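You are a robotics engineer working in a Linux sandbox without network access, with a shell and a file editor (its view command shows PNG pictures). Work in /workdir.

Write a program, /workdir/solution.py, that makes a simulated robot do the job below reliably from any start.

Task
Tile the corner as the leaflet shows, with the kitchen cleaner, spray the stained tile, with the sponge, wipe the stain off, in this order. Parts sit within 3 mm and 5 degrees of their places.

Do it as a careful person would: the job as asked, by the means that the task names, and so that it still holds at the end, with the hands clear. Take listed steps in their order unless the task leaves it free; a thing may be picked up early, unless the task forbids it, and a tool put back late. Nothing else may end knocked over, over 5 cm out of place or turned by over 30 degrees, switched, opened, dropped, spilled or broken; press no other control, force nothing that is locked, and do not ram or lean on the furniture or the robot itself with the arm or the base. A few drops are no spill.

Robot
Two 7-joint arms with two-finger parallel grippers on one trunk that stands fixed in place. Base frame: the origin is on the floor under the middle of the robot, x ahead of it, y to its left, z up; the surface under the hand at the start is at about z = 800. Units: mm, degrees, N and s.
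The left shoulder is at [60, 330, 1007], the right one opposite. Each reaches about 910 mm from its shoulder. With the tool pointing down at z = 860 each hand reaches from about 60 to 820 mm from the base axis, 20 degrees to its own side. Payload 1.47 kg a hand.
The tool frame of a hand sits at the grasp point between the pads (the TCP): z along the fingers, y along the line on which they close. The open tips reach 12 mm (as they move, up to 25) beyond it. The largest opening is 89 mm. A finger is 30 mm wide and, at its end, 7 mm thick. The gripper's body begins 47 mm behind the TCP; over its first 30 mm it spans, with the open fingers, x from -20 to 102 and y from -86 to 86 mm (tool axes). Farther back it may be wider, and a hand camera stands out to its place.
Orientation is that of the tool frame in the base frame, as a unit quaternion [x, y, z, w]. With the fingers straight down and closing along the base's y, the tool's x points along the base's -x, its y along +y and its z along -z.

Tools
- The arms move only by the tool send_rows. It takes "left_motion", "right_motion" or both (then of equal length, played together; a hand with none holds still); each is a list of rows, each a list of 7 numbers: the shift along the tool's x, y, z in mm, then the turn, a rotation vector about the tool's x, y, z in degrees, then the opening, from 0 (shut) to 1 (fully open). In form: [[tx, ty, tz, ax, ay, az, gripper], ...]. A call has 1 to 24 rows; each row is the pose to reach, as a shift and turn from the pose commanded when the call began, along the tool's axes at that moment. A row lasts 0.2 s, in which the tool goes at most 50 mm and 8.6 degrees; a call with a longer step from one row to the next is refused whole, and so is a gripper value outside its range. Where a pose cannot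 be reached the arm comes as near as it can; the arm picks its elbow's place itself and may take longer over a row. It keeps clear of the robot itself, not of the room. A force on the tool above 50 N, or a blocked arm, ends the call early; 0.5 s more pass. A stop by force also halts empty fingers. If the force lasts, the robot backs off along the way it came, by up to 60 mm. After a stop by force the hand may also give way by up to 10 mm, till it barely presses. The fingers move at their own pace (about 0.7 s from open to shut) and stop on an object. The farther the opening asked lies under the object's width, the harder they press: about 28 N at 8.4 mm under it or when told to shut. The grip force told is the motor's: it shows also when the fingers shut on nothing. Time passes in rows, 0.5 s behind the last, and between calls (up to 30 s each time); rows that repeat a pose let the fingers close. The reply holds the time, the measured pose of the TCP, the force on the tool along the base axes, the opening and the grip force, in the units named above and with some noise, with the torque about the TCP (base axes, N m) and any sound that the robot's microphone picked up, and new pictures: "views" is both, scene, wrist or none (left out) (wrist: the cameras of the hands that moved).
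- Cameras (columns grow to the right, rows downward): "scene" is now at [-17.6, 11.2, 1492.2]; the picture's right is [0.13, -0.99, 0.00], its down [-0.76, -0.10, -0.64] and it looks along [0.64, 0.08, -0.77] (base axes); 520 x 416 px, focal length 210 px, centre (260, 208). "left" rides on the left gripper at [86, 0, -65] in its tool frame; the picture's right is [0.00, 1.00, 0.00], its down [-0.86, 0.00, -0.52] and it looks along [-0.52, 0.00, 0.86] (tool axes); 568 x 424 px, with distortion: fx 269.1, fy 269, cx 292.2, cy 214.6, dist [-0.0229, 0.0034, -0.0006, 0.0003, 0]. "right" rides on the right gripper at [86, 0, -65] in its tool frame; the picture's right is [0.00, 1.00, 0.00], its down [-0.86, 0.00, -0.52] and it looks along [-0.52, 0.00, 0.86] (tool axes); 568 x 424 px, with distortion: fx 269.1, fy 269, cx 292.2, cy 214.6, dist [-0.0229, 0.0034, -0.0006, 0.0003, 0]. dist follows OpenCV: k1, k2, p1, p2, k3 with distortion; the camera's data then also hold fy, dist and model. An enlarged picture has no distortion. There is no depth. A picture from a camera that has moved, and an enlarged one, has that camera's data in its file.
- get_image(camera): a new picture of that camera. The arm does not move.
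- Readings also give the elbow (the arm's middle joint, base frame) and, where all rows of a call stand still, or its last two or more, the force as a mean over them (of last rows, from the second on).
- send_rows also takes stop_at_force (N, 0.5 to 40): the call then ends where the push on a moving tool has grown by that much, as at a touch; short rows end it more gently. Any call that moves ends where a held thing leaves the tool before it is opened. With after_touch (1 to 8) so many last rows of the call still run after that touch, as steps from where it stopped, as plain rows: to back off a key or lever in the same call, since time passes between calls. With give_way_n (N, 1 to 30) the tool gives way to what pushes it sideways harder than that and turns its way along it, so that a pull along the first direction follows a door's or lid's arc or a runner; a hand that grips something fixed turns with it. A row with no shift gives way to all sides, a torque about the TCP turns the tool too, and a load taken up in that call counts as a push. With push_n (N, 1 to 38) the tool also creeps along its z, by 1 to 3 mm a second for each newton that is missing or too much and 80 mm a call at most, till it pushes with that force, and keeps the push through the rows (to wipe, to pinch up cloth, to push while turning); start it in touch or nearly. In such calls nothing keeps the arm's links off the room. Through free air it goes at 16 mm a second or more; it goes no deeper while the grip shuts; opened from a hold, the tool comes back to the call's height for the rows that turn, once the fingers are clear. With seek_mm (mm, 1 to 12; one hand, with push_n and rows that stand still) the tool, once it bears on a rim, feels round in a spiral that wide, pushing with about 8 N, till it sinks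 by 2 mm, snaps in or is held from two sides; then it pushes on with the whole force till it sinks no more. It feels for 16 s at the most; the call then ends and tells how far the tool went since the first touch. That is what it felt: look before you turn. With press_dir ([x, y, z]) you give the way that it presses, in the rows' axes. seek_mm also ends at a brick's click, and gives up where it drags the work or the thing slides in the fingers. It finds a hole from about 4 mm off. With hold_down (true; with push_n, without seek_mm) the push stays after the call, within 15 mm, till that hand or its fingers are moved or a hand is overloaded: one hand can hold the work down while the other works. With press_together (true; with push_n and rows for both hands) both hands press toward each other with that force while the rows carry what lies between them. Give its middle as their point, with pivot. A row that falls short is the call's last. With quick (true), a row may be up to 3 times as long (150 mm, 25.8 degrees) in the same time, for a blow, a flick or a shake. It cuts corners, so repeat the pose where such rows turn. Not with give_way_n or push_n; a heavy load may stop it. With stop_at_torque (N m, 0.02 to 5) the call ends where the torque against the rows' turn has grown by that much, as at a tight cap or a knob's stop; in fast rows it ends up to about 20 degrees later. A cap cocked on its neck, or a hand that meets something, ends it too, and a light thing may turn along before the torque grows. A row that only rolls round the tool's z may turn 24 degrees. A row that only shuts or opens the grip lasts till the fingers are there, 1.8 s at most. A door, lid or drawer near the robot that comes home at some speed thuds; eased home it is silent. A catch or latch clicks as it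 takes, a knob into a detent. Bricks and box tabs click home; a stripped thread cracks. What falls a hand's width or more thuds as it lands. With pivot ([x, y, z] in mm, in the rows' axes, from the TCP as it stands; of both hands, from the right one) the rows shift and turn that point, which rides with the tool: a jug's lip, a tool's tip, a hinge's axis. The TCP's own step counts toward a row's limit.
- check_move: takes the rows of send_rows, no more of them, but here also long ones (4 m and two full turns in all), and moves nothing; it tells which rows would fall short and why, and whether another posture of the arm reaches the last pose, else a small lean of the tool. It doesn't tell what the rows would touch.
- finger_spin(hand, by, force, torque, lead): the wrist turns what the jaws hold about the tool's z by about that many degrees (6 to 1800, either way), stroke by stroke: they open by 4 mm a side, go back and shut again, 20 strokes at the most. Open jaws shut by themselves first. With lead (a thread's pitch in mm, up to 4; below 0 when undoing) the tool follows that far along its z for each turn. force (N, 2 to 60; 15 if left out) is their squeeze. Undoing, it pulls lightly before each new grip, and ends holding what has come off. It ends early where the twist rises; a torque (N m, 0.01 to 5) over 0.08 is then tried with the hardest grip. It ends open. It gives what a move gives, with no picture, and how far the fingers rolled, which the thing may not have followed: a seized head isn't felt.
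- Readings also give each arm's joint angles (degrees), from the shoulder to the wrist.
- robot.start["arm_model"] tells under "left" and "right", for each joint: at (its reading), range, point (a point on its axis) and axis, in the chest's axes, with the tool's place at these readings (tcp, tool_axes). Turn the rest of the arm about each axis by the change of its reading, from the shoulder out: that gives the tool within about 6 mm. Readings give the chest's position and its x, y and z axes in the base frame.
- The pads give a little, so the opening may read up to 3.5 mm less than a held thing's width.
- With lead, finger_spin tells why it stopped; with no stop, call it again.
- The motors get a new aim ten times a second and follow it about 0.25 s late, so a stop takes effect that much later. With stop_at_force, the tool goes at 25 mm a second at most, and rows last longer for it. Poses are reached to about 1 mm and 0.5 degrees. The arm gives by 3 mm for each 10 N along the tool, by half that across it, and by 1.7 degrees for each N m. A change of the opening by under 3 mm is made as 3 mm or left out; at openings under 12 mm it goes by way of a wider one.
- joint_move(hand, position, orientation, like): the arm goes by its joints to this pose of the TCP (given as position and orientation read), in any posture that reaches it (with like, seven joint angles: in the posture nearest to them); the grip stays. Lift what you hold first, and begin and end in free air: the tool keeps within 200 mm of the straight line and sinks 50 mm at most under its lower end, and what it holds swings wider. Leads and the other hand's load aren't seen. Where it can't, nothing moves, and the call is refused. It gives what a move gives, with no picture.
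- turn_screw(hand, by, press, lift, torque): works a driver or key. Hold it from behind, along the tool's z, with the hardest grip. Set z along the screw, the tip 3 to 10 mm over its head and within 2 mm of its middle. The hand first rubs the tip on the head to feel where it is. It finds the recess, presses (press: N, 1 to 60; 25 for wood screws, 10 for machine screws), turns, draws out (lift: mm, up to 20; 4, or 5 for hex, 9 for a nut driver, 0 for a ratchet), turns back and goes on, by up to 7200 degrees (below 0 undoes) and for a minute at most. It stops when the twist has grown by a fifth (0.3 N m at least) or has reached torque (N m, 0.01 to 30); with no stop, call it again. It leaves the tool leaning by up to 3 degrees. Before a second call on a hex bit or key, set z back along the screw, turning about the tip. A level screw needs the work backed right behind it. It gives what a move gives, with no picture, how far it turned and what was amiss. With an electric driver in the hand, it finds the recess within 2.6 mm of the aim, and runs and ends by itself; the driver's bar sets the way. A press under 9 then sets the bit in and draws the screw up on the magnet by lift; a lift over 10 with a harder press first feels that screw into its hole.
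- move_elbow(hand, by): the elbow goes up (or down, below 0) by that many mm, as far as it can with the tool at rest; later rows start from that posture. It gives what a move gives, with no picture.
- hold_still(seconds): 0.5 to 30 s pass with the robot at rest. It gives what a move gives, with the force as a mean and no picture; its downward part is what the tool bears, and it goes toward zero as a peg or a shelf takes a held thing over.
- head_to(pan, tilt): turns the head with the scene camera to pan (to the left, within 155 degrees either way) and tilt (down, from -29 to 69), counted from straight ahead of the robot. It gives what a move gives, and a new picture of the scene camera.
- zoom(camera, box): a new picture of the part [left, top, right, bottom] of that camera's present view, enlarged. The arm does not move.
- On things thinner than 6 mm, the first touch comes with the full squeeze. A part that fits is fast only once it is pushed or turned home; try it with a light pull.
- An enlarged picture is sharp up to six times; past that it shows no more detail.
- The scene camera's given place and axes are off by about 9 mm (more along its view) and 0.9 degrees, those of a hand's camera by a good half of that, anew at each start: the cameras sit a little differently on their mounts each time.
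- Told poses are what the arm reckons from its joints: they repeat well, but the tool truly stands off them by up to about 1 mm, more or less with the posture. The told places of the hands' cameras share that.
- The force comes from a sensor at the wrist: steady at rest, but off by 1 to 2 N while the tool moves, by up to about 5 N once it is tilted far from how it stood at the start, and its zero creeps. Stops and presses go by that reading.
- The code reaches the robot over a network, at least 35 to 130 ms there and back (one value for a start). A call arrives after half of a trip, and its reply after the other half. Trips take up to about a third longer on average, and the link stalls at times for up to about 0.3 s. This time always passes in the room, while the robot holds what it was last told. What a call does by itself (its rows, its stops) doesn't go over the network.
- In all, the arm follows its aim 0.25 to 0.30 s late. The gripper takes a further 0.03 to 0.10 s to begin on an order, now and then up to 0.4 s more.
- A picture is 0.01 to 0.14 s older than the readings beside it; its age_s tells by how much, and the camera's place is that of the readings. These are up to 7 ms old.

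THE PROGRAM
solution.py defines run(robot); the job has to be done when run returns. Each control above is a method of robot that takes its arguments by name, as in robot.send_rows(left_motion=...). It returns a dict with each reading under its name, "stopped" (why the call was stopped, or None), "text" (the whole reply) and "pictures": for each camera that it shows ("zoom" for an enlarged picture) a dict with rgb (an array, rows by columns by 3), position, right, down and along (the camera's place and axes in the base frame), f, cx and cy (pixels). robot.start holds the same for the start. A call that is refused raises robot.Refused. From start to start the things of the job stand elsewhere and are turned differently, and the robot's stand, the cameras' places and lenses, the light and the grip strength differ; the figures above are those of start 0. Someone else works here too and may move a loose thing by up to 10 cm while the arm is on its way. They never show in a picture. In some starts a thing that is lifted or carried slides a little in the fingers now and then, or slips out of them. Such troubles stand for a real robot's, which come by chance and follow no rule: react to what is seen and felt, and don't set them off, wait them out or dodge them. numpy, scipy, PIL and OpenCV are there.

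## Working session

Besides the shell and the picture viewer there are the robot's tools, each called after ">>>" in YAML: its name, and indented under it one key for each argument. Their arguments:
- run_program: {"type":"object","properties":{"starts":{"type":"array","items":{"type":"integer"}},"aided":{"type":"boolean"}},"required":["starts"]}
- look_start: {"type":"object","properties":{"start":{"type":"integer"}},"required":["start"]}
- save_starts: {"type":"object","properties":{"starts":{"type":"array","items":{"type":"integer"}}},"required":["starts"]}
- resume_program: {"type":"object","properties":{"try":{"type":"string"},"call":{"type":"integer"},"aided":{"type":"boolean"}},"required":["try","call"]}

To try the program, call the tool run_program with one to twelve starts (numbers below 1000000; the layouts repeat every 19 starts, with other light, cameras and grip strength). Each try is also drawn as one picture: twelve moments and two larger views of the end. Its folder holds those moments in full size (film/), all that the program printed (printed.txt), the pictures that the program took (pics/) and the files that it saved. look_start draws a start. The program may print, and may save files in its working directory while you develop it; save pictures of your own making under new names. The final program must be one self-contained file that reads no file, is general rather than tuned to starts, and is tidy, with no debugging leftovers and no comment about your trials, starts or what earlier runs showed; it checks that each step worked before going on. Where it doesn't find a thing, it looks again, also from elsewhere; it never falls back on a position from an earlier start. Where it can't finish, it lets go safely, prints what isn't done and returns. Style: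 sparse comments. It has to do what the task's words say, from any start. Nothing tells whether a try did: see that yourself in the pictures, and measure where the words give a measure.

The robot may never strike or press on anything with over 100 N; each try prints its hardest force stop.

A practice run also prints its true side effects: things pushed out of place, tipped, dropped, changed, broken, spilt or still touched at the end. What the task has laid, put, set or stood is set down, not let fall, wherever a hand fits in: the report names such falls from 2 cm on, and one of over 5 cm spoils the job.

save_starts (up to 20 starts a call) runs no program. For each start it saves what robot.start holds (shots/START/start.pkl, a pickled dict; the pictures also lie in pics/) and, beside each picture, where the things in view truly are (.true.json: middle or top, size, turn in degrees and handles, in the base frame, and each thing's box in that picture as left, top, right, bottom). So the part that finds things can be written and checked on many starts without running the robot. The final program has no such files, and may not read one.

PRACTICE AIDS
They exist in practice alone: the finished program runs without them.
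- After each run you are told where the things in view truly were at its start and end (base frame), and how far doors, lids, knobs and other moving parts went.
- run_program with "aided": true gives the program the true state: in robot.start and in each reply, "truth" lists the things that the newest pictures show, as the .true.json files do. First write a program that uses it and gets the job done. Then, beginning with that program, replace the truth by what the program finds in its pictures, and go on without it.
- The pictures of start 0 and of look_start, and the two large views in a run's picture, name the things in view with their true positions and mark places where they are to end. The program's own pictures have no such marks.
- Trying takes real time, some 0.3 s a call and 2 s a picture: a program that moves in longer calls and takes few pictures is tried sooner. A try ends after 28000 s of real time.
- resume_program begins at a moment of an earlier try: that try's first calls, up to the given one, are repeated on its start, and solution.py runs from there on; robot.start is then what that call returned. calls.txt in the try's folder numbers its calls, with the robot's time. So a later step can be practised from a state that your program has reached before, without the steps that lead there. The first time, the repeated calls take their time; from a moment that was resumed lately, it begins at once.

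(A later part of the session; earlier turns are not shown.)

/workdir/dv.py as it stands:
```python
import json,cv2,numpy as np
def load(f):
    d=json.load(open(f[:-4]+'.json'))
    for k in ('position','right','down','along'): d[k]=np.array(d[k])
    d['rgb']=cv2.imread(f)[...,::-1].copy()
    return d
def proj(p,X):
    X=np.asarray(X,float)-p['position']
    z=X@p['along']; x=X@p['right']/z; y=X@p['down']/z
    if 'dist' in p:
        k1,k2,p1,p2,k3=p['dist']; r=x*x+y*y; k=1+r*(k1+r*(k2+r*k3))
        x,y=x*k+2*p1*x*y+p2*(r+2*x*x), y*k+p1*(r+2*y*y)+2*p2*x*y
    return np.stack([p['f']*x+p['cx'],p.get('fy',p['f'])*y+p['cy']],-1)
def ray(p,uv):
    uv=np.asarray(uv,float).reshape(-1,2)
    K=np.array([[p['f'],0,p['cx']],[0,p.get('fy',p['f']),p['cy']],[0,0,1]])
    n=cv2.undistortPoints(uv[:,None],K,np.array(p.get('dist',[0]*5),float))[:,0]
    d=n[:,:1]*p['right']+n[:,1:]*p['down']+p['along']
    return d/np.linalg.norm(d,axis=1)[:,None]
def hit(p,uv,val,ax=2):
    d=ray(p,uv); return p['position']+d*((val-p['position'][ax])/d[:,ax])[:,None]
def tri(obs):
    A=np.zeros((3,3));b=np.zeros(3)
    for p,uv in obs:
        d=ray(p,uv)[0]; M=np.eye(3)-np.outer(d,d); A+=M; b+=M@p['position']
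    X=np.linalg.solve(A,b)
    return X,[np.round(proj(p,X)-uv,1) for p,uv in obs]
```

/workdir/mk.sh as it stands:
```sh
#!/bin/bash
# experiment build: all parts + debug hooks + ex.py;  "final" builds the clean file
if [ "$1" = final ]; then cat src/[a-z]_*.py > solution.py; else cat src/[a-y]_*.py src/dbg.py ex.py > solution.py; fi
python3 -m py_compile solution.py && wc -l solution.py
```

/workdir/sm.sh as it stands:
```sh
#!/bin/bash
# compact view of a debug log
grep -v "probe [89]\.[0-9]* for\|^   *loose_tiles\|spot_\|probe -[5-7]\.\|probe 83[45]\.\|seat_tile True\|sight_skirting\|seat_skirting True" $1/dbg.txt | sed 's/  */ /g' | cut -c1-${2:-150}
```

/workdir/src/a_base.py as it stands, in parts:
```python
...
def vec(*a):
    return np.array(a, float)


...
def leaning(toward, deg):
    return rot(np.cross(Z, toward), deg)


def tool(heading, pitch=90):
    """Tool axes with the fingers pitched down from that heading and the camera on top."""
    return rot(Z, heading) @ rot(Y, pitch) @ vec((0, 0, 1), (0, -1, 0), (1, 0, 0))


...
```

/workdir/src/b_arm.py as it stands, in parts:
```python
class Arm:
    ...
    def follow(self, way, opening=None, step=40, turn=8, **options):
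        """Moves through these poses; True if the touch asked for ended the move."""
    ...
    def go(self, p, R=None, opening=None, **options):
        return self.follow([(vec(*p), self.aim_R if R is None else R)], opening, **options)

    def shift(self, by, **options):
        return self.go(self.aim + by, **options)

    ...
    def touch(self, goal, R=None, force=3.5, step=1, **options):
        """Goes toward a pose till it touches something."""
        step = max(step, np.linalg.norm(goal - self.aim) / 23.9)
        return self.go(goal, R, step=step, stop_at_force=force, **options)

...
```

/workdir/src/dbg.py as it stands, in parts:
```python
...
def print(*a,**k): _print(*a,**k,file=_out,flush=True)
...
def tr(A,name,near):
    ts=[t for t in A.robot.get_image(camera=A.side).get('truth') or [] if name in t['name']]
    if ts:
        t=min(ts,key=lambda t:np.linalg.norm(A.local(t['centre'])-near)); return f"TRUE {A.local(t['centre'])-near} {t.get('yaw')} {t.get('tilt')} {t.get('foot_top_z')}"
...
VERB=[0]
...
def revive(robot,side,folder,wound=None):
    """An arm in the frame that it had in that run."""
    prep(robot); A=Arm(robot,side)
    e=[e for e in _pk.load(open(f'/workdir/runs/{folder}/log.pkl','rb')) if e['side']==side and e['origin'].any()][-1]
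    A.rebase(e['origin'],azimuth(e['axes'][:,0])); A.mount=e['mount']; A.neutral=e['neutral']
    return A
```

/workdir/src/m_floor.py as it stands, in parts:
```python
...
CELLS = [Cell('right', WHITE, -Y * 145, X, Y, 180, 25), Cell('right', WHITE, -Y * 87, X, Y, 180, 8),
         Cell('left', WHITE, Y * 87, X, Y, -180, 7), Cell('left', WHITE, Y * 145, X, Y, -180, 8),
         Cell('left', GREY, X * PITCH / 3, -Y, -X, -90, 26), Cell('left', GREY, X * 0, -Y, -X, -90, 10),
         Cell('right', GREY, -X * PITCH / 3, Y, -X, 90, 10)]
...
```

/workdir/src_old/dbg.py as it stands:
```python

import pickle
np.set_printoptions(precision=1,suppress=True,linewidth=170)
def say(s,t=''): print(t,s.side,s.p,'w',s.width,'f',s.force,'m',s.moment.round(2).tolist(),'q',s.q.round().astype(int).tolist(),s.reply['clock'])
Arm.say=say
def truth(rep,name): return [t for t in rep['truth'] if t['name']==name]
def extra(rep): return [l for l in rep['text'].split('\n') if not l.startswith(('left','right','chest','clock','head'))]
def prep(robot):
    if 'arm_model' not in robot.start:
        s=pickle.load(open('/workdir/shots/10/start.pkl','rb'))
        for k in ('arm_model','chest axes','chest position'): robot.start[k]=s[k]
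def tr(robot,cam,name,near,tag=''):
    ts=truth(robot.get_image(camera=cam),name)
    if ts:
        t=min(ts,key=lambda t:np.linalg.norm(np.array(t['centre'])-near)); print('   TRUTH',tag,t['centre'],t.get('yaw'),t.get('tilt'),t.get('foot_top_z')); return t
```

```bash
cd /workdir; cat src/d_panel.py src/e_faces.py src/f_things.py; cat ex_bottle1.py
```

```text
# The panel's frame: origin in the middle of its floor, x toward the back wall.
PITCH, RIB, BACK, SIDE, WALL_TOP = 116, 5, 69.2, -185, 101
WALLS = vec([(BACK - 2, SIDE - 14, -20), (BACK + 14, 188, WALL_TOP + 2)], [(-72, SIDE - 14, -20), (BACK, SIDE + 2, WALL_TOP + 2)])
RIBS = PITCH * vec(*[[(-.5, y, 0), (.5, y, 0)] for y in (-1, -.5, .5, 1, 1.5)],
                   *[[(x, -.5, 0), (x, .5, 0)] for x in (-1 / 6, 1 / 6)], [(-.5, -1.5, 0), (-.5, 1.5, 0)]) + Z * RIB / 3


def rib_points(spacing):
    points, along = [], []
    for a, b in RIBS:
        length = np.linalg.norm(b - a)
        for s in np.arange(6, length - 5, spacing):
            points.append(a + (b - a) * s / length)
            along.append(unit(b - a))
    return vec(*points), vec(*along)


def spot_panel(view, centre, half):
    """Searches the view for the pattern of the dark ribs: how well it matches, its middle and its yaw."""
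    points, along = rib_points(4)
    best = -1, None, None
    for yaw, height in product(range(-15, 16, 3), (-10, 0, 10)):
        table = grid(centre + Z * height, yaw, half, 2)
        light, score = view.sample(table)[..., 0], 0
        for i in (0, 1):
            lines = np.nan_to_num(np.minimum(np.roll(light, 3, i), np.roll(light, -3, i)) - light, nan=0.02).clip(0, 0.15)
            pattern = np.zeros((61, 177), 'f4')
            pattern[tuple(np.round(points[along[:, i] == 0, :2] / 2 + (30, 88)).astype(int).T)] = 1
            score = score + cv2.filter2D(cv2.GaussianBlur(lines, (0, 0), 1), -1, pattern / pattern.sum() - 1 / pattern.size)
        at = np.unravel_index(score.argmax(), score.shape)
        if score[at] > best[0]:
            best = score[at], table[at], yaw
    return best


def fit_panel(arm, views, origin, yaw, reaches, give=0.05):
    """Fits the panel's pose and the error of the camera's mount to the ribs; also tells the share of them found."""
    points, along = rib_points(7)
    across = np.cross(Z, along)
    state, floor = np.r_[origin, yaw, arm.mount], origin[2]
    for reach in reaches:
        origin, turn, seen = state[:3], rot(Z, state[3]), []
        for view in views:
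            placed = origin + points @ turn.T
            scale = view.scale(placed)
            offsets = np.linspace(-1, 1, 41) * np.maximum(reach * scale, 2)[:, None]
            line = placed, along @ turn.T, across @ turn.T
            _, uv, n = view.profiles(*line, offsets)
            half = sum(abs(((view.project(placed + d) - uv) * n).sum(1)) for d in (across @ turn.T, Z * RIB / 2))[:, None]
            light = np.exp([view.profiles(*line, offsets + d)[0][..., 0] for d in (-half - 1, -half + 1, half - 1, half + 1)])
            at, height = peaks((light[0] - light[1] - light[2] + light[3]) / np.fmax.reduce(light, (0, 2))[:, None], offsets)
            ok = (height > 0.12) & ~blocked(points, (view.eye - origin) @ turn, WALLS)
            seen.append((view, points[ok], (uv + at[:, None] * n)[ok], n[ok] / scale[ok, None]))

        def edges(s):
            arm.mount = s[4:]
            return np.concatenate([((view.project(s[:3] + p @ rot(Z, s[3]).T) - uv) * n).sum(1) for view, p, uv, n in seen])

        def misfit(s):
            return np.r_[softened(edges(s), max(reach / 8, 0.4)), (s[2] - floor) / give, s[4:] / (3, 3, 4, 0.4, 0.4, 0.4)]

        state = optimize.least_squares(misfit, state).x
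    return state[:3], state[3], (abs(edges(state)) < 0.7).sum() / len(views) / len(points)


def register(arm, origin, yaw):
    """Looks at the empty panel from several sides, touches its floor and makes it the arm's work frame, if it is there."""
    def view_from(heading, pitch, distance, side):
        target = origin + level(yaw + 90) * side * arm.sign
        return arm.look_from(*gaze(target, tool(yaw - heading * arm.sign, pitch), distance), height=origin[2] + 130)

    arm.mount = np.zeros(6)
    views = [view_from(180, 90, 300, 40)]
    origin, yaw, share = fit_panel(arm, views, *spot_panel(views[0], origin, (120, 240))[1:], (12, 6, 3), give=30)
    for reach in (25, 4):
        floor = share > 0.6 and arm.probe(origin + level(yaw + 90) * 87 * arm.sign, arm.aim_R, reach, reach)
        if not floor:
            return False
        origin = vec(*origin[:2], floor)
    origin, yaw, _ = fit_panel(arm, views, origin, yaw, (12, 6, 3))
    for stance in ((180, 75, 240, 130), (165, 75, 240, -70), (90, 90, 240, -10), (90, 65, 240, 80), (20, 60, 240, 110)):
        views.append(view_from(*stance))
        origin, yaw, _ = fit_panel(arm, views, origin, yaw, (14, 9, 5, 3))
    origin, yaw, share = fit_panel(arm, views, origin, yaw, (2, 1.5))
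    if share < 0.5 or np.linalg.norm(arm.mount[:3]) > 20:
        arm.mount = np.zeros(6)
        return False
    arm.neutral = np.nanmedian(views[0].sample(grid(origin, yaw, (50, 160), 4)), (0, 1))
    arm.rebase(origin, yaw)
    return True


def find_panel(arm, first=None):
    if first and register(arm, *first):
        return
    for x, y in ((400, 100), (400, -80), (400, 220), (520, 60), (300, 60)):
        view = arm.look_from(vec(x, y, 1150), tool(-170 * arm.sign, 85), height=1150)
        score, origin, yaw = spot_panel(view, vec(x + 50, y, 835), (300, 450))
        if score > 0.05 and register(arm, vec(*origin[:2], 835), yaw):
            return
    raise Trouble('the corner panel was not found')


WEIGHTS = vec(1, 1.6, 1.6).astype('f4')


def rectangles(view, size, centre, half, yaws, wanted, step=1.5):
    """Level rectangles of this size with four clear edges and the wanted colour, best first, as (score, middle, yaw)."""
    def mean(image, a, b):
        return cv2.blur(image, (int(b / step) // 2 * 2 + 1, int(a / step) // 2 * 2 + 1))

    found, gap = [], 2
    for yaw in yaws:
        c, s = abs(level(yaw)[:2])
        table = grid(centre, yaw, (c * half[0] + s * half[1] + size[0] / 2 + 9, s * half[0] + c * half[1] + size[1] / 2 + 9), step)
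        colours = view.sample(table)
        seen = np.isfinite(colours[..., :1]).astype('f4')
        colours = np.nan_to_num(colours)
        edges = []
        for i in (0, 1):
            both = np.roll(seen, gap, i) * np.roll(seen, -gap, i)
            jump = (np.roll(colours, gap, i) - np.roll(colours, -gap, i)) * both * WEIGHTS
            box = (0, size[1] * 0.7) if i == 0 else (size[0] * 0.85, 0)
            share = mean(both, *box)
            strength = np.linalg.norm(mean(jump, *box), axis=2) / np.maximum(share, 0.5)
            strength = np.maximum(strength, 0.15 * (share < 0.3))
            edges += [np.roll(strength, round(k * size[i] / 2 / step), i) for k in (-1, 1)]
        inner = size[0] - 8, size[1] - 6
        share = mean(seen, *inner)[..., None]
        inside = mean(colours, *inner) / np.maximum(share, 0.1)
        spread = mean(colours[..., 1:] ** 2, *inner) / np.maximum(share, 0.1) - inside[..., 1:] ** 2
        score = np.sqrt(np.tanh(np.array(edges) / 0.6).prod(0)) ** 0.5 * np.exp(-spread.sum(2) / 0.02)
        score *= (share[..., 0] > 0.85) & wanted(inside - view.arm.neutral) & (abs(table - centre)[..., :2] <= half).all(2)
        for at in zip(*np.nonzero((score > 0.15) & (score == ndimage.maximum_filter(score, 9)))):
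            found.append((score[at], table[at], yaw))
    best = []
    for item in sorted(found, key=lambda item: -item[0]):
        if all((abs((item[1] - p) @ rot(Z, yaw))[:2] > vec(*size) * 0.6 + 5).any() for _, p, yaw in best):
            best.append(item)
    return best


def fit_face(views, size, middle, R, give, sides=4):
    """Fits a rectangle's pose to its edges; `give` is how freely it may shift along its normal and turn about its axes.

    Returns the pose and the share of each edge that was found where the pose has it."""
    points, outward, number = [], [], []
    for i, (d, length, width) in enumerate([(X, *size), (-X, *size), (Y, *size[::-1]), (-Y, *size[::-1])][:sides]):
        for s in np.linspace(-1, 1, 14 if width > 60 else 8) * (width / 2 - 5):
            points.append(d * length / 2 + np.cross(Z, d) * s)
            outward.append(d)
            number.append(i)
    points, outward, number = vec(*points), vec(*outward), np.array(number)
    state = np.zeros(6)
    for reach in (5, 3, 2):
        turn, seen, visible = R @ turned(state[3:]), [], []
        placed = middle + R @ state[:3] + points @ turn.T
        for view in views:
            scale = view.scale(placed)
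            offsets = np.linspace(-1, 1, 33) * (reach * scale + 1)[:, None]
            (first, uv, n), (inner, *_), (outer, *_) = (
                view.profiles(placed, np.cross(Z, outward) @ turn.T, outward @ turn.T, offsets + d) for d in (-2.5, -0.9, 0.9))
            passed = np.fmax.accumulate(np.linalg.norm((first - first[:, :1]) * WEIGHTS, axis=2), 1)
            at, height = peaks(np.linalg.norm((outer - inner) * WEIGHTS, axis=2) * np.exp(-(passed / 0.25) ** 2), offsets)
            clear = np.isfinite(outer[:, 16, 0]) & ~blocked(placed, view.eye, WALLS)
            ok = clear & (height > 0.05)
            seen.append((view, points[ok], (uv + at[:, None] * n)[ok], n[ok] / scale[ok, None], number[ok]))
            visible.append(number[clear])

        def misfit(s):
            edges = [((view.project(middle + R @ s[:3] + p @ (R @ turned(s[3:])).T) - uv) * n).sum(1) for view, p, uv, n, _ in seen]
            return np.concatenate([*edges, s / (30, 30, *give)])

        fit = optimize.least_squares(misfit, state, loss='cauchy', f_scale=max(reach / 5, 0.4))
        state = fit.x
    good = np.concatenate([item[4] for item in seen])[abs(fit.fun[:-6]) < 0.8]
    share = np.bincount(good, minlength=sides) / np.maximum(np.bincount(np.concatenate(visible), minlength=sides), 4)
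    return middle + R @ state[:3], R @ turned(state[3:]), share


def glazed(colour):
    return (abs(colour[..., 1]) < 0.22) & (abs(colour[..., 2]) < 0.15)


def spot_standing(view, centre, half):
    """The middle and axes of the glaze of the nearest skirting tile that faces the view, or None."""
    table = grid(centre, 0, half, 1.5)

    def colour(offsets):
        colours = view.sample(table.reshape(-1, 1, 3) + offsets)
        count = np.isfinite(colours).sum(1)
        return (np.nansum(colours, 1) / np.where(count > 3, count, np.nan)).reshape(table.shape)

    down, along = -Z * np.linspace(10, 85, 10)[:, None], Y * np.linspace(-48, 48, 10)[:, None]
    sides = [np.linalg.norm((colour(down + s * Y * 54) - colour(down + s * Y * 59)) * WEIGHTS, axis=2) for s in (1, -1)]
    top = colour(along + X * 4.5)
    edges = [np.linalg.norm((top - colour(along + d)) * WEIGHTS, axis=2) for d in (X * 13, -Z * 7)]
    score = np.nan_to_num(np.tanh(np.array(sides + edges) / 0.3).prod(0) ** 0.25) * glazed(top - view.arm.neutral)
    good = (score > max(0.35, 0.7 * score.max())) & (score == ndimage.maximum_filter(score, 15))
    for p in table[good]:
        middle, R, share = fit_face([view], (113, 85), p - Z * 42.5, vec(-Y, Z, -X).T, (10, 0.1, 10, 0.1), sides=3)
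        if share.min() > 0.4 and share.mean() > 0.65:
            return middle - R[:, 1] * 10, R
    return None


def stain(view, middle, R):
    """How many square mm of the middle of a skirting tile's face are speckled dark."""
    a, b = np.meshgrid(np.arange(-48, 48.0), np.arange(-26, 26.0))
    light = view.sample(middle + a[..., None] * R[:, 0] + b[..., None] * R[:, 1])[..., 0]
    light = np.nan_to_num(light, nan=np.nanmedian(light))
    return int((cv2.morphologyEx(light, cv2.MORPH_BLACKHAT, np.ones((11, 1)))[5:-5] > 0.1).sum())


def orange(colour):
    return np.clip((colour[..., 1] - 0.55) / 0.4, 0, 1) * np.clip((colour[..., 1] / 2 - colour[..., 2] - 0.25) / 0.15, 0, 1)


def green(colour):
    return (colour[..., 2] > 0.2) & (colour[..., 2] - colour[..., 1] / 2 > 0.2)


def patches(view, wanted, centre, half):
    """Patches of a colour on the level plane through that centre: their points, 2 mm apart, and whether they are seen whole."""
    table = grid(centre, 0, half, 2)
    colours = view.sample(table) - view.arm.neutral
    unseen = ndimage.binary_dilation(np.isnan(colours[..., 0]), border_value=1)
    labels, count = ndimage.label(wanted(colours) > 0.4)
    return [(table[labels == i], not unseen[labels == i].any())
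            for i in np.nonzero(np.bincount(labels.ravel()) > 6)[0] if i]


def spot_sponge(view, centre, half):
    """The middle and yaw of the sponge's green top, or None."""
    for points, whole in patches(view, green, centre, half):
        middle, (a, b), yaw = cv2.minAreaRect(points[:, :2].astype('f4'))
        if whole and 78 < max(a, b) < 104 and 50 < min(a, b) < 72 and 4 * len(points) > 0.88 * a * b:
            return vec(*middle, centre[2]), yaw + 90 * (a < b)
    return None


def prism(width, *outline):
    return vec(*[(x, y, z) for x, z in outline for y in (-width / 2, width / 2)])


def drum(*rings):
    return vec(*[level(a) * r + Z * z for a in range(0, 360, 30) for r, z in rings])


# The cleaner's neck, collar, trigger, nozzle and head, from the middle of its foot, and which of them are orange.
CLEANER = [(drum((12.7, 185), (12.7, 208)), 0), (drum((15.5, 208), (15.5, 226), (11, 240)), 1),
           (prism(10, (36, 243), (45, 243), (45, 201), (41, 201)), 1),
           (prism(13, (43, 251), (43, 265), (58, 251), (58, 265)), 1),
           (prism(25, (-41, 229), (-29, 262), (-20, 269), (43.5, 270), (43.5, 245)), 0)]


def likeness(views, foot, heading):
    """How well a cleaner standing there, its nozzle to that heading, explains the orange in the views (0 to 1)."""
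    R, common, total = rot(Z, heading), 0, 50
    for view in views:
        order = (0, 1, 2, 3, 4) if (view.eye - foot) @ R[:, 0] < 43 else (0, 1, 2, 4, 3)
        outlines = [view.project(foot + CLEANER[i][0] @ R.T) for i in order]
        low, high = (np.vstack(outlines).min(0).astype(int) - 6).clip(0), (np.vstack(outlines).max(0).astype(int) + 7).clip(0)
        window = slice(low[1], high[1]), slice(low[0], high[0])
        free = view.free[window]
        if not free.size:
            total += 200
            continue
        seen = orange(view.colours[window] - view.arm.neutral) * free
        drawn = np.zeros((free.shape[0] * 3, free.shape[1] * 3, 2), 'u1')
        for uv, i in zip(outlines, order):
            cv2.fillConvexPoly(drawn, cv2.convexHull(((uv - low) * 48 + 16).astype('i4')), (255 * CLEANER[i][1], 255), shift=4)
        paint, body = cv2.resize(drawn, free.shape[::-1], interpolation=cv2.INTER_AREA).transpose(2, 0, 1) / 255
        common += 2 * (paint * seen).sum()
        total += (paint ** 2 * free + seen ** 2 * np.maximum(body, 0.5 * cv2.dilate(body, np.ones((9, 9))))).sum()
    return common / total


def spot_cleaner(views, centre, half):
    """The foot and nozzle heading of the cleaner, tried round every small orange patch, or None."""
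    guesses = []
    for view in views:
        for points, _ in patches(view, orange, centre + Z * 260, vec(*half) + 60):
            if len(points) < 250:
                tries = [np.r_[points.mean(0) - Z * 260 - level(h) * r, h] for h in range(0, 360, 8) for r in (50, 56)]
                guesses += sorted(((likeness(views, t[:3], t[3]), t) for t in tries), key=lambda guess: -guess[0])[:3]
    fits = [optimize.minimize(lambda s: 1e-3 * (s[2] - centre[2]) ** 2 - likeness(views, s[:3], s[3]), t, method='Nelder-Mead',
                              options={'initial_simplex': t + 4 * np.eye(5, 4, -1), 'xatol': 0.2, 'fatol': 0.002})
            for _, t in sorted(guesses, key=lambda guess: -guess[0])[:10]]
    best = min(fits, key=lambda fit: fit.fun, default=None)
    if best is None or best.fun > -0.68:
        return None
    return best.x[:3], wrap(best.x[3])


import dv
def pick_skirt(A,c,e=12):
    Q=tool(90); p=vec(c[0],c[1],916-e+tip(9))
    A.go([*A.p[:2],1020]); A.go([*p[:2],1020],Q,25); A.go(p,step=25)
    A.grip(0); h=vec(0,0,A.p[2]-811)
    A.shift(Z*30,step=10); A.go([*p[:2],1090],step=20)
    return h
def stand(A,h,c,n,u,Q0,lean=6,psi=3,deep=8):
    def pose(K,psi):
        M=rot(np.cross(Z,n),lean)@rot(np.cross(Z,u),psi)
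        b=K-M@(u*56.5-n*4.5)
        return b-M@Q0@h, M@Q0
    K=c+u*57
    p,Q=pose(K-u*1.5+n*6+Z*20,psi)
    A.go([*(p+n*10)[:2],1090],Q0,step=20,turn=5); A.go(p+n*10+Z*40,Q,step=20,turn=2); A.go(p,Q,step=15)
    A.go(*pose(K-u*1.5+n*3+Z*6,psi),step=5)
    A.touch(-n*6,2,.6)
    K=K+n*((A.p-pose(K-u*1.5+Z*6,psi)[0])@n+.2)
    A.go(*pose(K-u*1.5-Z*3,psi),step=1,stop_at_force=4)
    A.go(*pose(K+u*.8-Z*3,psi),step=1)
    A.go(*pose(K+u*.3-Z*3,0),step=1,turn=.6,stop_at_force=4)
    A.go(*pose(K+n*.3-Z*deep,0),step=1,stop_at_force=3)
    A.grip(14); A.shift(Z*40,step=10)
def bottle(robot,cam='right'):
    t=truth(robot.get_image(camera=cam),'kitchen cleaner')
    if not t: t=truth(robot.get_image(camera='scene'),'kitchen cleaner')
    t=t[0]; az=wrap(t['yaw']+180); c=np.array(t['centre'])-2.7*level(az); c[2]=t['foot_top_z'][0]
    print('  BOTTLE',c,az,t['tilt']); return c,az
def head_hold(c,h,pitch):
    return c+Z*258-level(h)*np.interp(pitch,[20,50,90],[14,8,0]),tool(h,pitch)
def take(A,p,R,opening):
    A.go(p-R[:,2]*70+Z*70*(1+R[2,2]),R,opening,step=30); A.say('pre'); A.go(p-R[:,2]*55,step=25); A.go(p,step=5,stop_at_force=3); A.grip(0); A.say('took')
def release(A,p,R,opening):
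    A.go(p+Z*6,R,step=15,turn=4); A.touch(-Z*12,5); A.say('down'); A.grip(opening); A.shift(-R[:,2]*70,step=15); A.shift(Z*70*(1+R[2,2]))
def run(robot):
    R=Arm(robot,'right'); L=Arm(robot,'left')
    L.go([280,480,1200],tool(-135))
    P=truth(robot.start,'corner panel')[0]['centre']; x0,y0=P[0]-5.8,P[1]+5.7
    for i in range(4):
        try: h=pick_skirt(R,(P[0]-71,P[1]-296)); break
        except Slipped: R.say('SLIP'); R.grip(25)
    stand(R,h,vec(x0+69.2,y0,840),-X,Y,tool(90))
    view(R,x0,y0); R.go([*R.p[:2],1150]); R.go([520,-250,1250],tool(0,60)); R.say('look')
    c0,az=bottle(robot); a0=azimuth(c0-R.points[0]); h0=a0+wrap(az-a0,180); best=None
    for mis in range(0,25,5):
        for pit in (50,40,30,20):
            h=h0-np.sign(h0-a0)*mis; sc=min(R.spare(*head_hold(c0,h,pit)),50)-mis*.7+pit*.3
            if best is None or sc>best[0]: best=sc,h,pit
    _,h1,pit=best; print(best)
    p0,Q0=head_hold(c0,h1,pit); take(R,p0,Q0,60); R.shift(Z*30,step=8); R.say('lift'); bottle(robot)
    S=vec(x0-6,np.clip(40,y0-60,y0+100),840); h2=20
    p,Q=head_hold(S,h2,pit)
    R.follow([(p0+vec(-60,0,150),Q0),(p+Z*130,Q)],step=20,turn=4); R.say('over')
    release(R,p,Q,60); c,H=bottle(robot)
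    h3=75+wrap(H-75,180); H1=30; turn=wrap(H1-H)
    if abs(turn)>150: h3,turn=h3+180*(turn<0) if h3<0 else h3,turn
    if h3+turn>200 or h3+turn<-90: h3-=180*np.sign(turn)
    print('turn',H,h3,turn)
    take(R,*head_hold(c,h3,90),60); R.shift(Z*8,step=4); release(R,*head_hold(S,h3+turn,90),60); c,H=bottle(robot)
    Q=tool(H,15); p=c+rot(Z,H)@vec(-16,0,97)
    R.go(p-level(H)*130+Z*260,tool(H,70)); R.say('back'); R.go(p-Q[:,2]*110+Z*60,Q,89); R.say('low')
    R.go(p-Q[:,2]*80); R.go(p,step=5,stop_at_force=3); R.grip(0); R.say('body'); robot.get_image(camera='right')
    R.go(p+Z*30,step=8); R.say('lift')
    B=rot(Z,-10)@rot(Y,50); N=vec(x0+60,y0,875)-B[:,0]*190; O=N-B@vec(58,0,259)
    R.go(vec(p[0]-120,y0,1010),Q,step=15); R.go(O+B@vec(-16,0,97),B@tool(0,15),step=15,turn=4); R.say('aim'); bottle(robot)
    QL=B@tool(-90,20); T=O+B@vec(15,0,204)
    L.go(T-QL[:,2]*120+Z*100,tool(-100,70)); L.say('near')
    L.go(T-QL[:,2]*100,QL,80); L.say('side'); robot.get_image(camera='left'); L.go(T-QL[:,2]*10,QL,step=10); L.say('trigger'); robot.get_image(camera='left')
    robot.get_image(camera='scene')
    for i in range(3):
        L.grip(0); L.say('squeeze'); rep=L.reply; print(extra(rep),rep['left_finger_force']); rep=robot.get_image(camera='left'); print([t['now'] for t in rep['truth'] if 'cleaner trig' in t['name']])
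        L.grip(72); print(extra(L.reply))
    L.go(T-QL[:,2]*140,QL); robot.get_image(camera='scene'); L.go([280,480,1200],tool(-135))
    R.go(vec(p[0]-120,y0,1010),Q,step=15,turn=4); R.go(p+Z*30,step=15); R.go(p+Z*5); R.touch(-Z*10,5); R.grip(89); R.go(p-Q[:,2]*110+Z*10,step=15); bottle(robot)

    R.go(p-level(H)*130+Z*260,tool(H,70))
    take(R,*head_hold(c,h3+turn,90),60); R.shift(Z*8,step=4); release(R,*head_hold(S,h3,90),60); c,H=bottle(robot)
    p,Q=head_hold(c,h2,pit); take(R,p,Q,60); R.shift(Z*30,step=8)
    R.follow([(p+Z*130,Q),(p0+vec(-60,0,150),Q0),(p0+Z*40,Q0)],step=20,turn=4); release(R,p0,Q0,60); bottle(robot)
    R.go([480,-250,1150],tool(0,80)); view(R,x0,y0)
    sp=vec(*truth(robot.start,'sponge')[0]['centre'])
    R.go([*R.p[:2],1050]); R.go([sp[0]-40,sp[1],1030],tool(0,90)); pic=robot.get_image(camera='right')['pictures']['right']
    im=pic['rgb'].astype(float); m=(im[...,1]>im[...,0]*1.15)&(im[...,1]>im[...,2]*1.15)
    v,u=np.nonzero(m); d=(u-pic['cx'])[:,None]/pic['f']*vec(*pic['right'])+(v-pic['cy'])[:,None]/pic['f']*vec(*pic['down'])+vec(*pic['along'])
    P=vec(*pic['position'])+d*((832-pic['position'][2])/d[:,2])[:,None]; P=P[np.linalg.norm(P[:,:2]-sp[:2],axis=1)<62,:2]
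    (cx,cy),(a,b),ang=cv2.minAreaRect(P.astype('f4')); ang+=90*(a<b); print('sponge',cx,cy,a,b,ang)
    hs=45+wrap(ang-45,180); g=vec(sp[0],sp[1],832-22+tip(55))
    R.go(g+Z*80,tool(hs),85); R.go(g,step=10); R.grip(45); R.say('sponge'); R.shift(Z*40,step=10); R.go([*g[:2],1030]); robot.get_image(camera='right')
    w=vec(x0+60-45,y0,g[2]-802+852)
    R.go(w+vec(-20,0,140),tool(180)); R.go(w-X*8); R.touch(X*14,3); R.say('touch'); robot.get_image(camera='right')
    w=R.aim.copy()
    for i in range(3):
        R.follow([(w+vec(0,35,0),R.aim_R),(w+vec(0,-35,0),R.aim_R),(w+vec(0,-35,12),R.aim_R),(w+vec(0,35,12),R.aim_R),(w,R.aim_R)],step=15,push_n=6,press_dir=(R.aim_R.T@X).tolist()); R.say('wipe'); print(extra(R.reply))
        w=R.aim.copy(); R.shift(-X*40); robot.get_image(camera='right'); R.go(w)
    R.shift(-X*30); R.shift(Z*130); view(R,x0,y0)
def view(A,x0,y0):
    A.go([*A.p[:2],1050]); A.go([x0-20,y0,1050],tool(0,75)); A.go([x0-20,y0,960],tool(0,55)); A.say('view'); A.robot.get_image(camera='right'); A.robot.zoom(camera='right',box=[184,100,384,250]); A.go([x0-20,y0,1050],tool(0,75))
```

>>> resume_program:
  try: "037_start54"
  call: 71
  aided: true

```text
start 54: the program crashed; ended at 144 s after 25 calls; force stops 0; side effects: none; picture: runs/038_start54/film.png
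truly, at the start (base frame, mm): white floor tile middle [385.0, 385.0, 824.0], turned 0.0 degrees; white floor tile middle [358.0, 255.0, 824.0], turned -90.0 degrees; white floor tile middle [358.0, -39.0, 824.0], turned -90.0 degrees; white floor tile middle [358.0, -186.0, 824.0], turned -90.0 degrees; grey floor tile middle [532.0, 365.0, 824.0], turned 0.0 degrees; grey floor tile middle [532.0, 435.0, 824.0], turned 0.0 degrees; grey floor tile middle [358.0, 108.0, 824.0], turned -90.0 degrees; skirting tile middle [579.0, -186.0, 863.0], turned -90.0 degrees; stained tile middle [435.0, -186.0, 863.0], turned -90.0 degrees; skirting tile middle [483.0, -186.0, 863.0], turned -90.0 degrees; skirting tile middle [531.0, -186.0, 863.0], turned -90.0 degrees; kitchen cleaner middle [858.0, -205.0, 935.0], turned 120.0 degrees; sponge middle [687.0, -197.0, 816.0]; corner panel middle [506.0, 110.0, 873.0], turned -90.0 degrees; tiling board middle [455.0, 90.0, 816.0], turned -90.0 degrees
truly, at the end (base frame, mm): white floor tile middle [385.0, 385.0, 824.0], turned 0.0 degrees; white floor tile middle [358.0, 255.0, 824.0], turned -90.0 degrees; white floor tile middle [358.0, -39.0, 824.0], turned -90.0 degrees; white floor tile middle [500.0, -34.0, 843.0], turned -1.0 degrees; grey floor tile middle [532.0, 365.0, 824.0], turned 0.0 degrees; grey floor tile middle [532.0, 435.0, 824.0], turned 0.0 degrees; grey floor tile middle [358.0, 108.0, 824.0], turned -90.0 degrees; skirting tile middle [579.0, -186.0, 863.0], turned -90.0 degrees; stained tile middle [435.0, -186.0, 863.0], turned -90.0 degrees; skirting tile middle [483.0, -186.0, 863.0], turned -90.0 degrees; skirting tile middle [531.0, -186.0, 863.0], turned -90.0 degrees; kitchen cleaner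 middle [858.0, -205.0, 935.0], turned 120.0 degrees; sponge middle [687.0, -197.0, 816.0]; corner panel middle [506.0, 111.0, 873.0], turned -90.0 degrees; tiling board middle [455.0, 90.0, 816.0], turned -90.0 degrees; plastic tray middle [810.0, 10.0, 826.0], turned -90.0 degrees
truly, parts that move: blue nozzle turns from 0 (shut) to 90 (open) degrees: 0 at the start, 0 to 0 on the way, 0 at the end
Traceback (most recent call last):
  File "solution.py", line 970, in run
    A.shift(Z*15); VERB[0]=0
    ~~~~~~~^^^^^^
  File "solution.py", line 158, in shift
    return self.go(self.aim + by, **options)
           ~~~~~~~^^^^^^^^^^^^^^^^^^^^^^^^^^
  File "solution.py", line 155, in go
    return self.follow([(vec(*p), self.aim_R if R is None else R)], opening, **options)
           ~~~~~~~~~~~^^^^^^^^^^^^^^^^^^^^^^^^^^^^^^^^^^^^^^^^^^^^^^^^^^^^^^^^^^^^^^^^^
  File "solution.py", line 951, in _fo
    r=_follow(self,way,*a,**k)
  File "solution.py", line 151, in follow
    raise Trouble(f'the {self.side} arm could not reach its goal')
<run_path>.Trouble: the right arm could not reach its goal
```

```bash
cd /workdir; cat runs/038_start54/dbg.txt; ./sm.sh runs/037_start54
```

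```text
start TRUE [-0.4 -6.7  3.2] -1.0 6 [835.0, 851.0]
 probe 11.26 for [   0. -151.   12.]
      . False [ -12.4 -146.8   37. ] F [-1.7  0.1  6.2] w 0.0 M [-0.09, 0.03, -0.01]
      . False [ -11.7 -144.6   36.8] F [-0.1 -1.7  4. ] w 0.0 M [-0.09, 0.02, -0.04]
drag TRUE [-0.4 -5.7  3.2] -1.0 6 [835.0, 850.0]
      . False [ -11.7 -140.6   36.6] F [ 0.9 -1.9  4.1] w 0.0 M [-0.09, -0.01, -0.04]
drag TRUE [-0.4 -5.7  3.2] -1.0 6 [835.0, 850.0]
      . False [ -12.6 -139.5   49. ] F [ 0.3 -0.  -0.3] w 0.0 M [-0.04, 0.07, -0.02]
 probe 9.66 for [   0. -137.   12.]
      . False [ -13.1 -131.5   35.6] F [-0.8  0.6  4.4] w 0.0 M [-0.01, 0.05, -0.02]
      . False [ -12.5 -129.2   35.3] F [-1.1 -2.4  5.7] w 0.0 M [-0.1, 0.04, -0.07]
drag TRUE [-0.4 -5.7  3.2] -1.0 6 [835.0, 850.0]
      . False [ -12.6 -125.5   35. ] F [ 0.3 -2.9  5.6] w 0.0 M [-0.1, 0.02, -0.06]
drag TRUE [-0.4 -5.7  3.2] -1.0 6 [835.0, 850.0]
      . False [ -13.3 -124.4   46.7] F [ 0.2  0.1 -0.3] w 0.0 M [-0.04, 0.05, 0.0]
 probe 9.66 for [   0. -137.   12.]
      . False [ -12.8 -131.    35.2] F [-3.1 -0.6  9.7] w 0.0 M [-0.15, 0.03, -0.05]
      . False [ -12.2 -129.9   35.4] F [-1.  -3.7  8.3] w 0.0 M [-0.17, 0.01, -0.08]
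drag TRUE [-0.4 -4.7  3.2] -1.0 6 [835.0, 850.0]
      . False [ -11.  -126.5   34.7] F [-1.  -4.4 10. ] w 0.0 M [-0.21, -0.03, -0.09]
drag TRUE [-0.4 -4.7  3.2] -1.0 6 [835.0, 850.0]
q[34,-44,-29,106,-21,112,-87] t3.1
 register True left [499.9 115.5 834.9] -0.06 [-1.8 -0.2 7.5 -0. -0.1 -0.1] q[22,-30,-10,155,-2,24,-8] t32.3
 register True right [500.2 115.7 834.8] 0.06 [-1. -2.1 -2.2 -0.3 -0.3 -0.3] q[57,-7,-17,133,-26,28,41] t68.9
 feel False 0.1 pick_tile [-143.8 -302.2 5.9] w 55.2 q[69,-23,-45,157,-29,39,-42] t87.5
 feel False 0.9 feel True -2.4 feel True -2.5 lay_tile q[60,42,-28,73,3,90,-148] t109.7
 probe 10.66 for [ 0. -145. 10.]
 probe 10.76 for [ -42. -145. 10.]
 probe 11.46 for [ 1. -150.9 10.7]
 probe 10.76 for [ 0. -145. 10.]
 probe 10.86 for [ -42. -145. 10.]
 probe 11.36 for [ -1.4 -150.8 10.8]
 probe 10.46 for [ 0. -145. 10.]
 probe 10.96 for [ -42. -145. 10.]
 probe 11.36 for [ -2.2 -150.6 10.5]
 probe 10.66 for [ 0. -145. 10.]
 probe 10.96 for [ -42. -145. 10.]
 probe 11.36 for [ 0.2 -151. 10.7]
 probe 10.86 for [ 0. -145. 10.]
 probe 10.96 for [ -42. -145. 10.]
 probe 11.46 for [ 0.9 -150.9 10.9]
 probe 10.76 for [ 0. -145. 10.]
 probe 10.96 for [ -42. -145. 10.]
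 probe 11.66 for [ -2.1 -150.6 10.8]
 seat_tile RAISED Trouble('a floor tile would not lie flat in its cell') [ -12. -139.7 46.4] q [48, 32, -7, 87, -11, 82, -137] 272.7
 tile_floor RAISED Trouble('a floor tile would not lie flat in its cell') [ -12. -139.7 46.4] q [48, 32, -7, 87, -11, 82, -137] 272.7
 [('run', 966), ('tile_floor', 763), ('seat_tile', 752)]
```

```bash
cd /workdir; cat > ex.py <<'E'
def run(robot):
    A=revive(robot,'right','037_start54'); c=CELLS[0]
    def T(s): print(s,tr(A,'white floor',c.middle+Z*5))
    T('start'); A.go(vec(-10,-130,110),A.aim_R,0); A.go(vec(-10,-130,130),tool(90))
    for R,f in ((tool(90),6),(tool(90),14),(leaning(Y,12)@tool(90),10)):
        A.go(vec(0,-152,50),R); A.touch(vec(0,-152,30),force=3); VERB[0]=1
        A.follow([(A.aim,R)]*6,push_n=f,press_dir=(R.T@-Z).tolist())
        for i in range(2):
            A.shift(Y*3,step=.5,push_n=f,press_dir=(R.T@-Z).tolist()); T('drag')
        A.go(A.aim+Z*25); VERB[0]=0
E
./mk.sh
```

```text
970 solution.py
```

>>> resume_program:
  try: "037_start54"
  call: 71
  aided: true

```text
start 54: the program crashed; ended at 137 s after 19 calls; force stops 0; side effects: none; picture: runs/039_start54/film.png
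truly, at the start (base frame, mm): white floor tile middle [385.0, 385.0, 824.0], turned 0.0 degrees; white floor tile middle [358.0, 255.0, 824.0], turned -90.0 degrees; white floor tile middle [358.0, -39.0, 824.0], turned -90.0 degrees; white floor tile middle [358.0, -186.0, 824.0], turned -90.0 degrees; grey floor tile middle [532.0, 365.0, 824.0], turned 0.0 degrees; grey floor tile middle [532.0, 435.0, 824.0], turned 0.0 degrees; grey floor tile middle [358.0, 108.0, 824.0], turned -90.0 degrees; skirting tile middle [579.0, -186.0, 863.0], turned -90.0 degrees; stained tile middle [435.0, -186.0, 863.0], turned -90.0 degrees; skirting tile middle [483.0, -186.0, 863.0], turned -90.0 degrees; skirting tile middle [531.0, -186.0, 863.0], turned -90.0 degrees; kitchen cleaner middle [858.0, -205.0, 935.0], turned 120.0 degrees; sponge middle [687.0, -197.0, 816.0]; corner panel middle [506.0, 110.0, 873.0], turned -90.0 degrees; tiling board middle [455.0, 90.0, 816.0], turned -90.0 degrees
truly, at the end (base frame, mm): white floor tile middle [385.0, 385.0, 824.0], turned 0.0 degrees; white floor tile middle [358.0, 255.0, 824.0], turned -90.0 degrees; white floor tile middle [358.0, -39.0, 824.0], turned -90.0 degrees; white floor tile middle [501.0, -31.0, 842.0], turned 0.0 degrees; grey floor tile middle [532.0, 365.0, 824.0], turned 0.0 degrees; grey floor tile middle [532.0, 435.0, 824.0], turned 0.0 degrees; grey floor tile middle [358.0, 108.0, 824.0], turned -90.0 degrees; stained tile middle [435.0, -186.0, 863.0], turned -90.0 degrees; skirting tile middle [483.0, -186.0, 863.0], turned -90.0 degrees; kitchen cleaner middle [858.0, -205.0, 935.0], turned 120.0 degrees; sponge middle [687.0, -197.0, 816.0]; corner panel middle [506.0, 111.0, 873.0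], turned -90.0 degrees; tiling board middle [455.0, 90.0, 816.0], turned -90.0 degrees; plastic tray middle [810.0, 10.0, 826.0], turned -90.0 degrees; checked cloth middle [820.0, -44.0, 807.0], its own corners [[887.0, -106.0, 810.0], [890.0, -102.0, 810.0], [872.0, -104.0, 813.0], [871.0, -99.0, 813.0]], 27% lying open; blue-topped spray bottle middle [821.0, 69.0, 911.0], turned -97.0 degrees
Traceback (most recent call last):
  File "solution.py", line 970, in run
    A.go(A.aim+Z*25); VERB[0]=0
    ~~~~^^^^^^^^^^^^
  File "solution.py", line 155, in go
    return self.follow([(vec(*p), self.aim_R if R is None else R)], opening, **options)
           ~~~~~~~~~~~^^^^^^^^^^^^^^^^^^^^^^^^^^^^^^^^^^^^^^^^^^^^^^^^^^^^^^^^^^^^^^^^^
  File "solution.py", line 951, in _fo
    r=_follow(self,way,*a,**k)
  File "solution.py", line 151, in follow
    raise Trouble(f'the {self.side} arm could not reach its goal')
<run_path>.Trouble: the right arm could not reach its goal
```

```bash
cd /workdir; cat runs/039_start54/dbg.txt
```

```text
start TRUE [-0.4 -6.7  3.2] -1.0 6 [835.0, 851.0]
      . False [   0.3 -151.7   38.6] F [-0.3 -0.7  5.3] w 0.0 M [-0.09, 0.03, 0.0]
      . False [   0.9 -150.7   38.3] F [-0.1 -2.6  5.7] w 0.0 M [-0.14, 0.04, 0.01]
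drag TRUE [-0.4 -5.7  3.2] -1.0 6 [835.0, 850.0]
      . False [   0.8 -147.7   38.1] F [-0.1 -2.9  6.3] w 0.0 M [-0.14, 0.05, -0.01]
drag TRUE [-0.4 -3.7  2.2] 0.0 6 [835.0, 850.0]
      . False [  -0.2 -146.1   59.5] F [ 0.1  0.2 -0.1] w 0.0 M [-0.04, 0.02, -0.01]
      . False [   0.1 -149.2   38.1] F [-4.1 -1.6 14.2] w 0.0 M [-0.23, 0.14, -0.05]
      . False [   0.2 -148.9   38. ] F [-3.8 -5.  13.6] w 0.0 M [-0.3, 0.15, -0.06]
drag TRUE [ 0.6 -2.7  2.2] 0.0 6 [835.0, 850.0]
      . False [   0.8 -146.7   37.9] F [-2.6 -5.8 13.4] w 0.0 M [-0.32, 0.11, -0.04]
drag TRUE [ 0.6 -2.7  2.2] 0.0 5 [835.0, 850.0]
```

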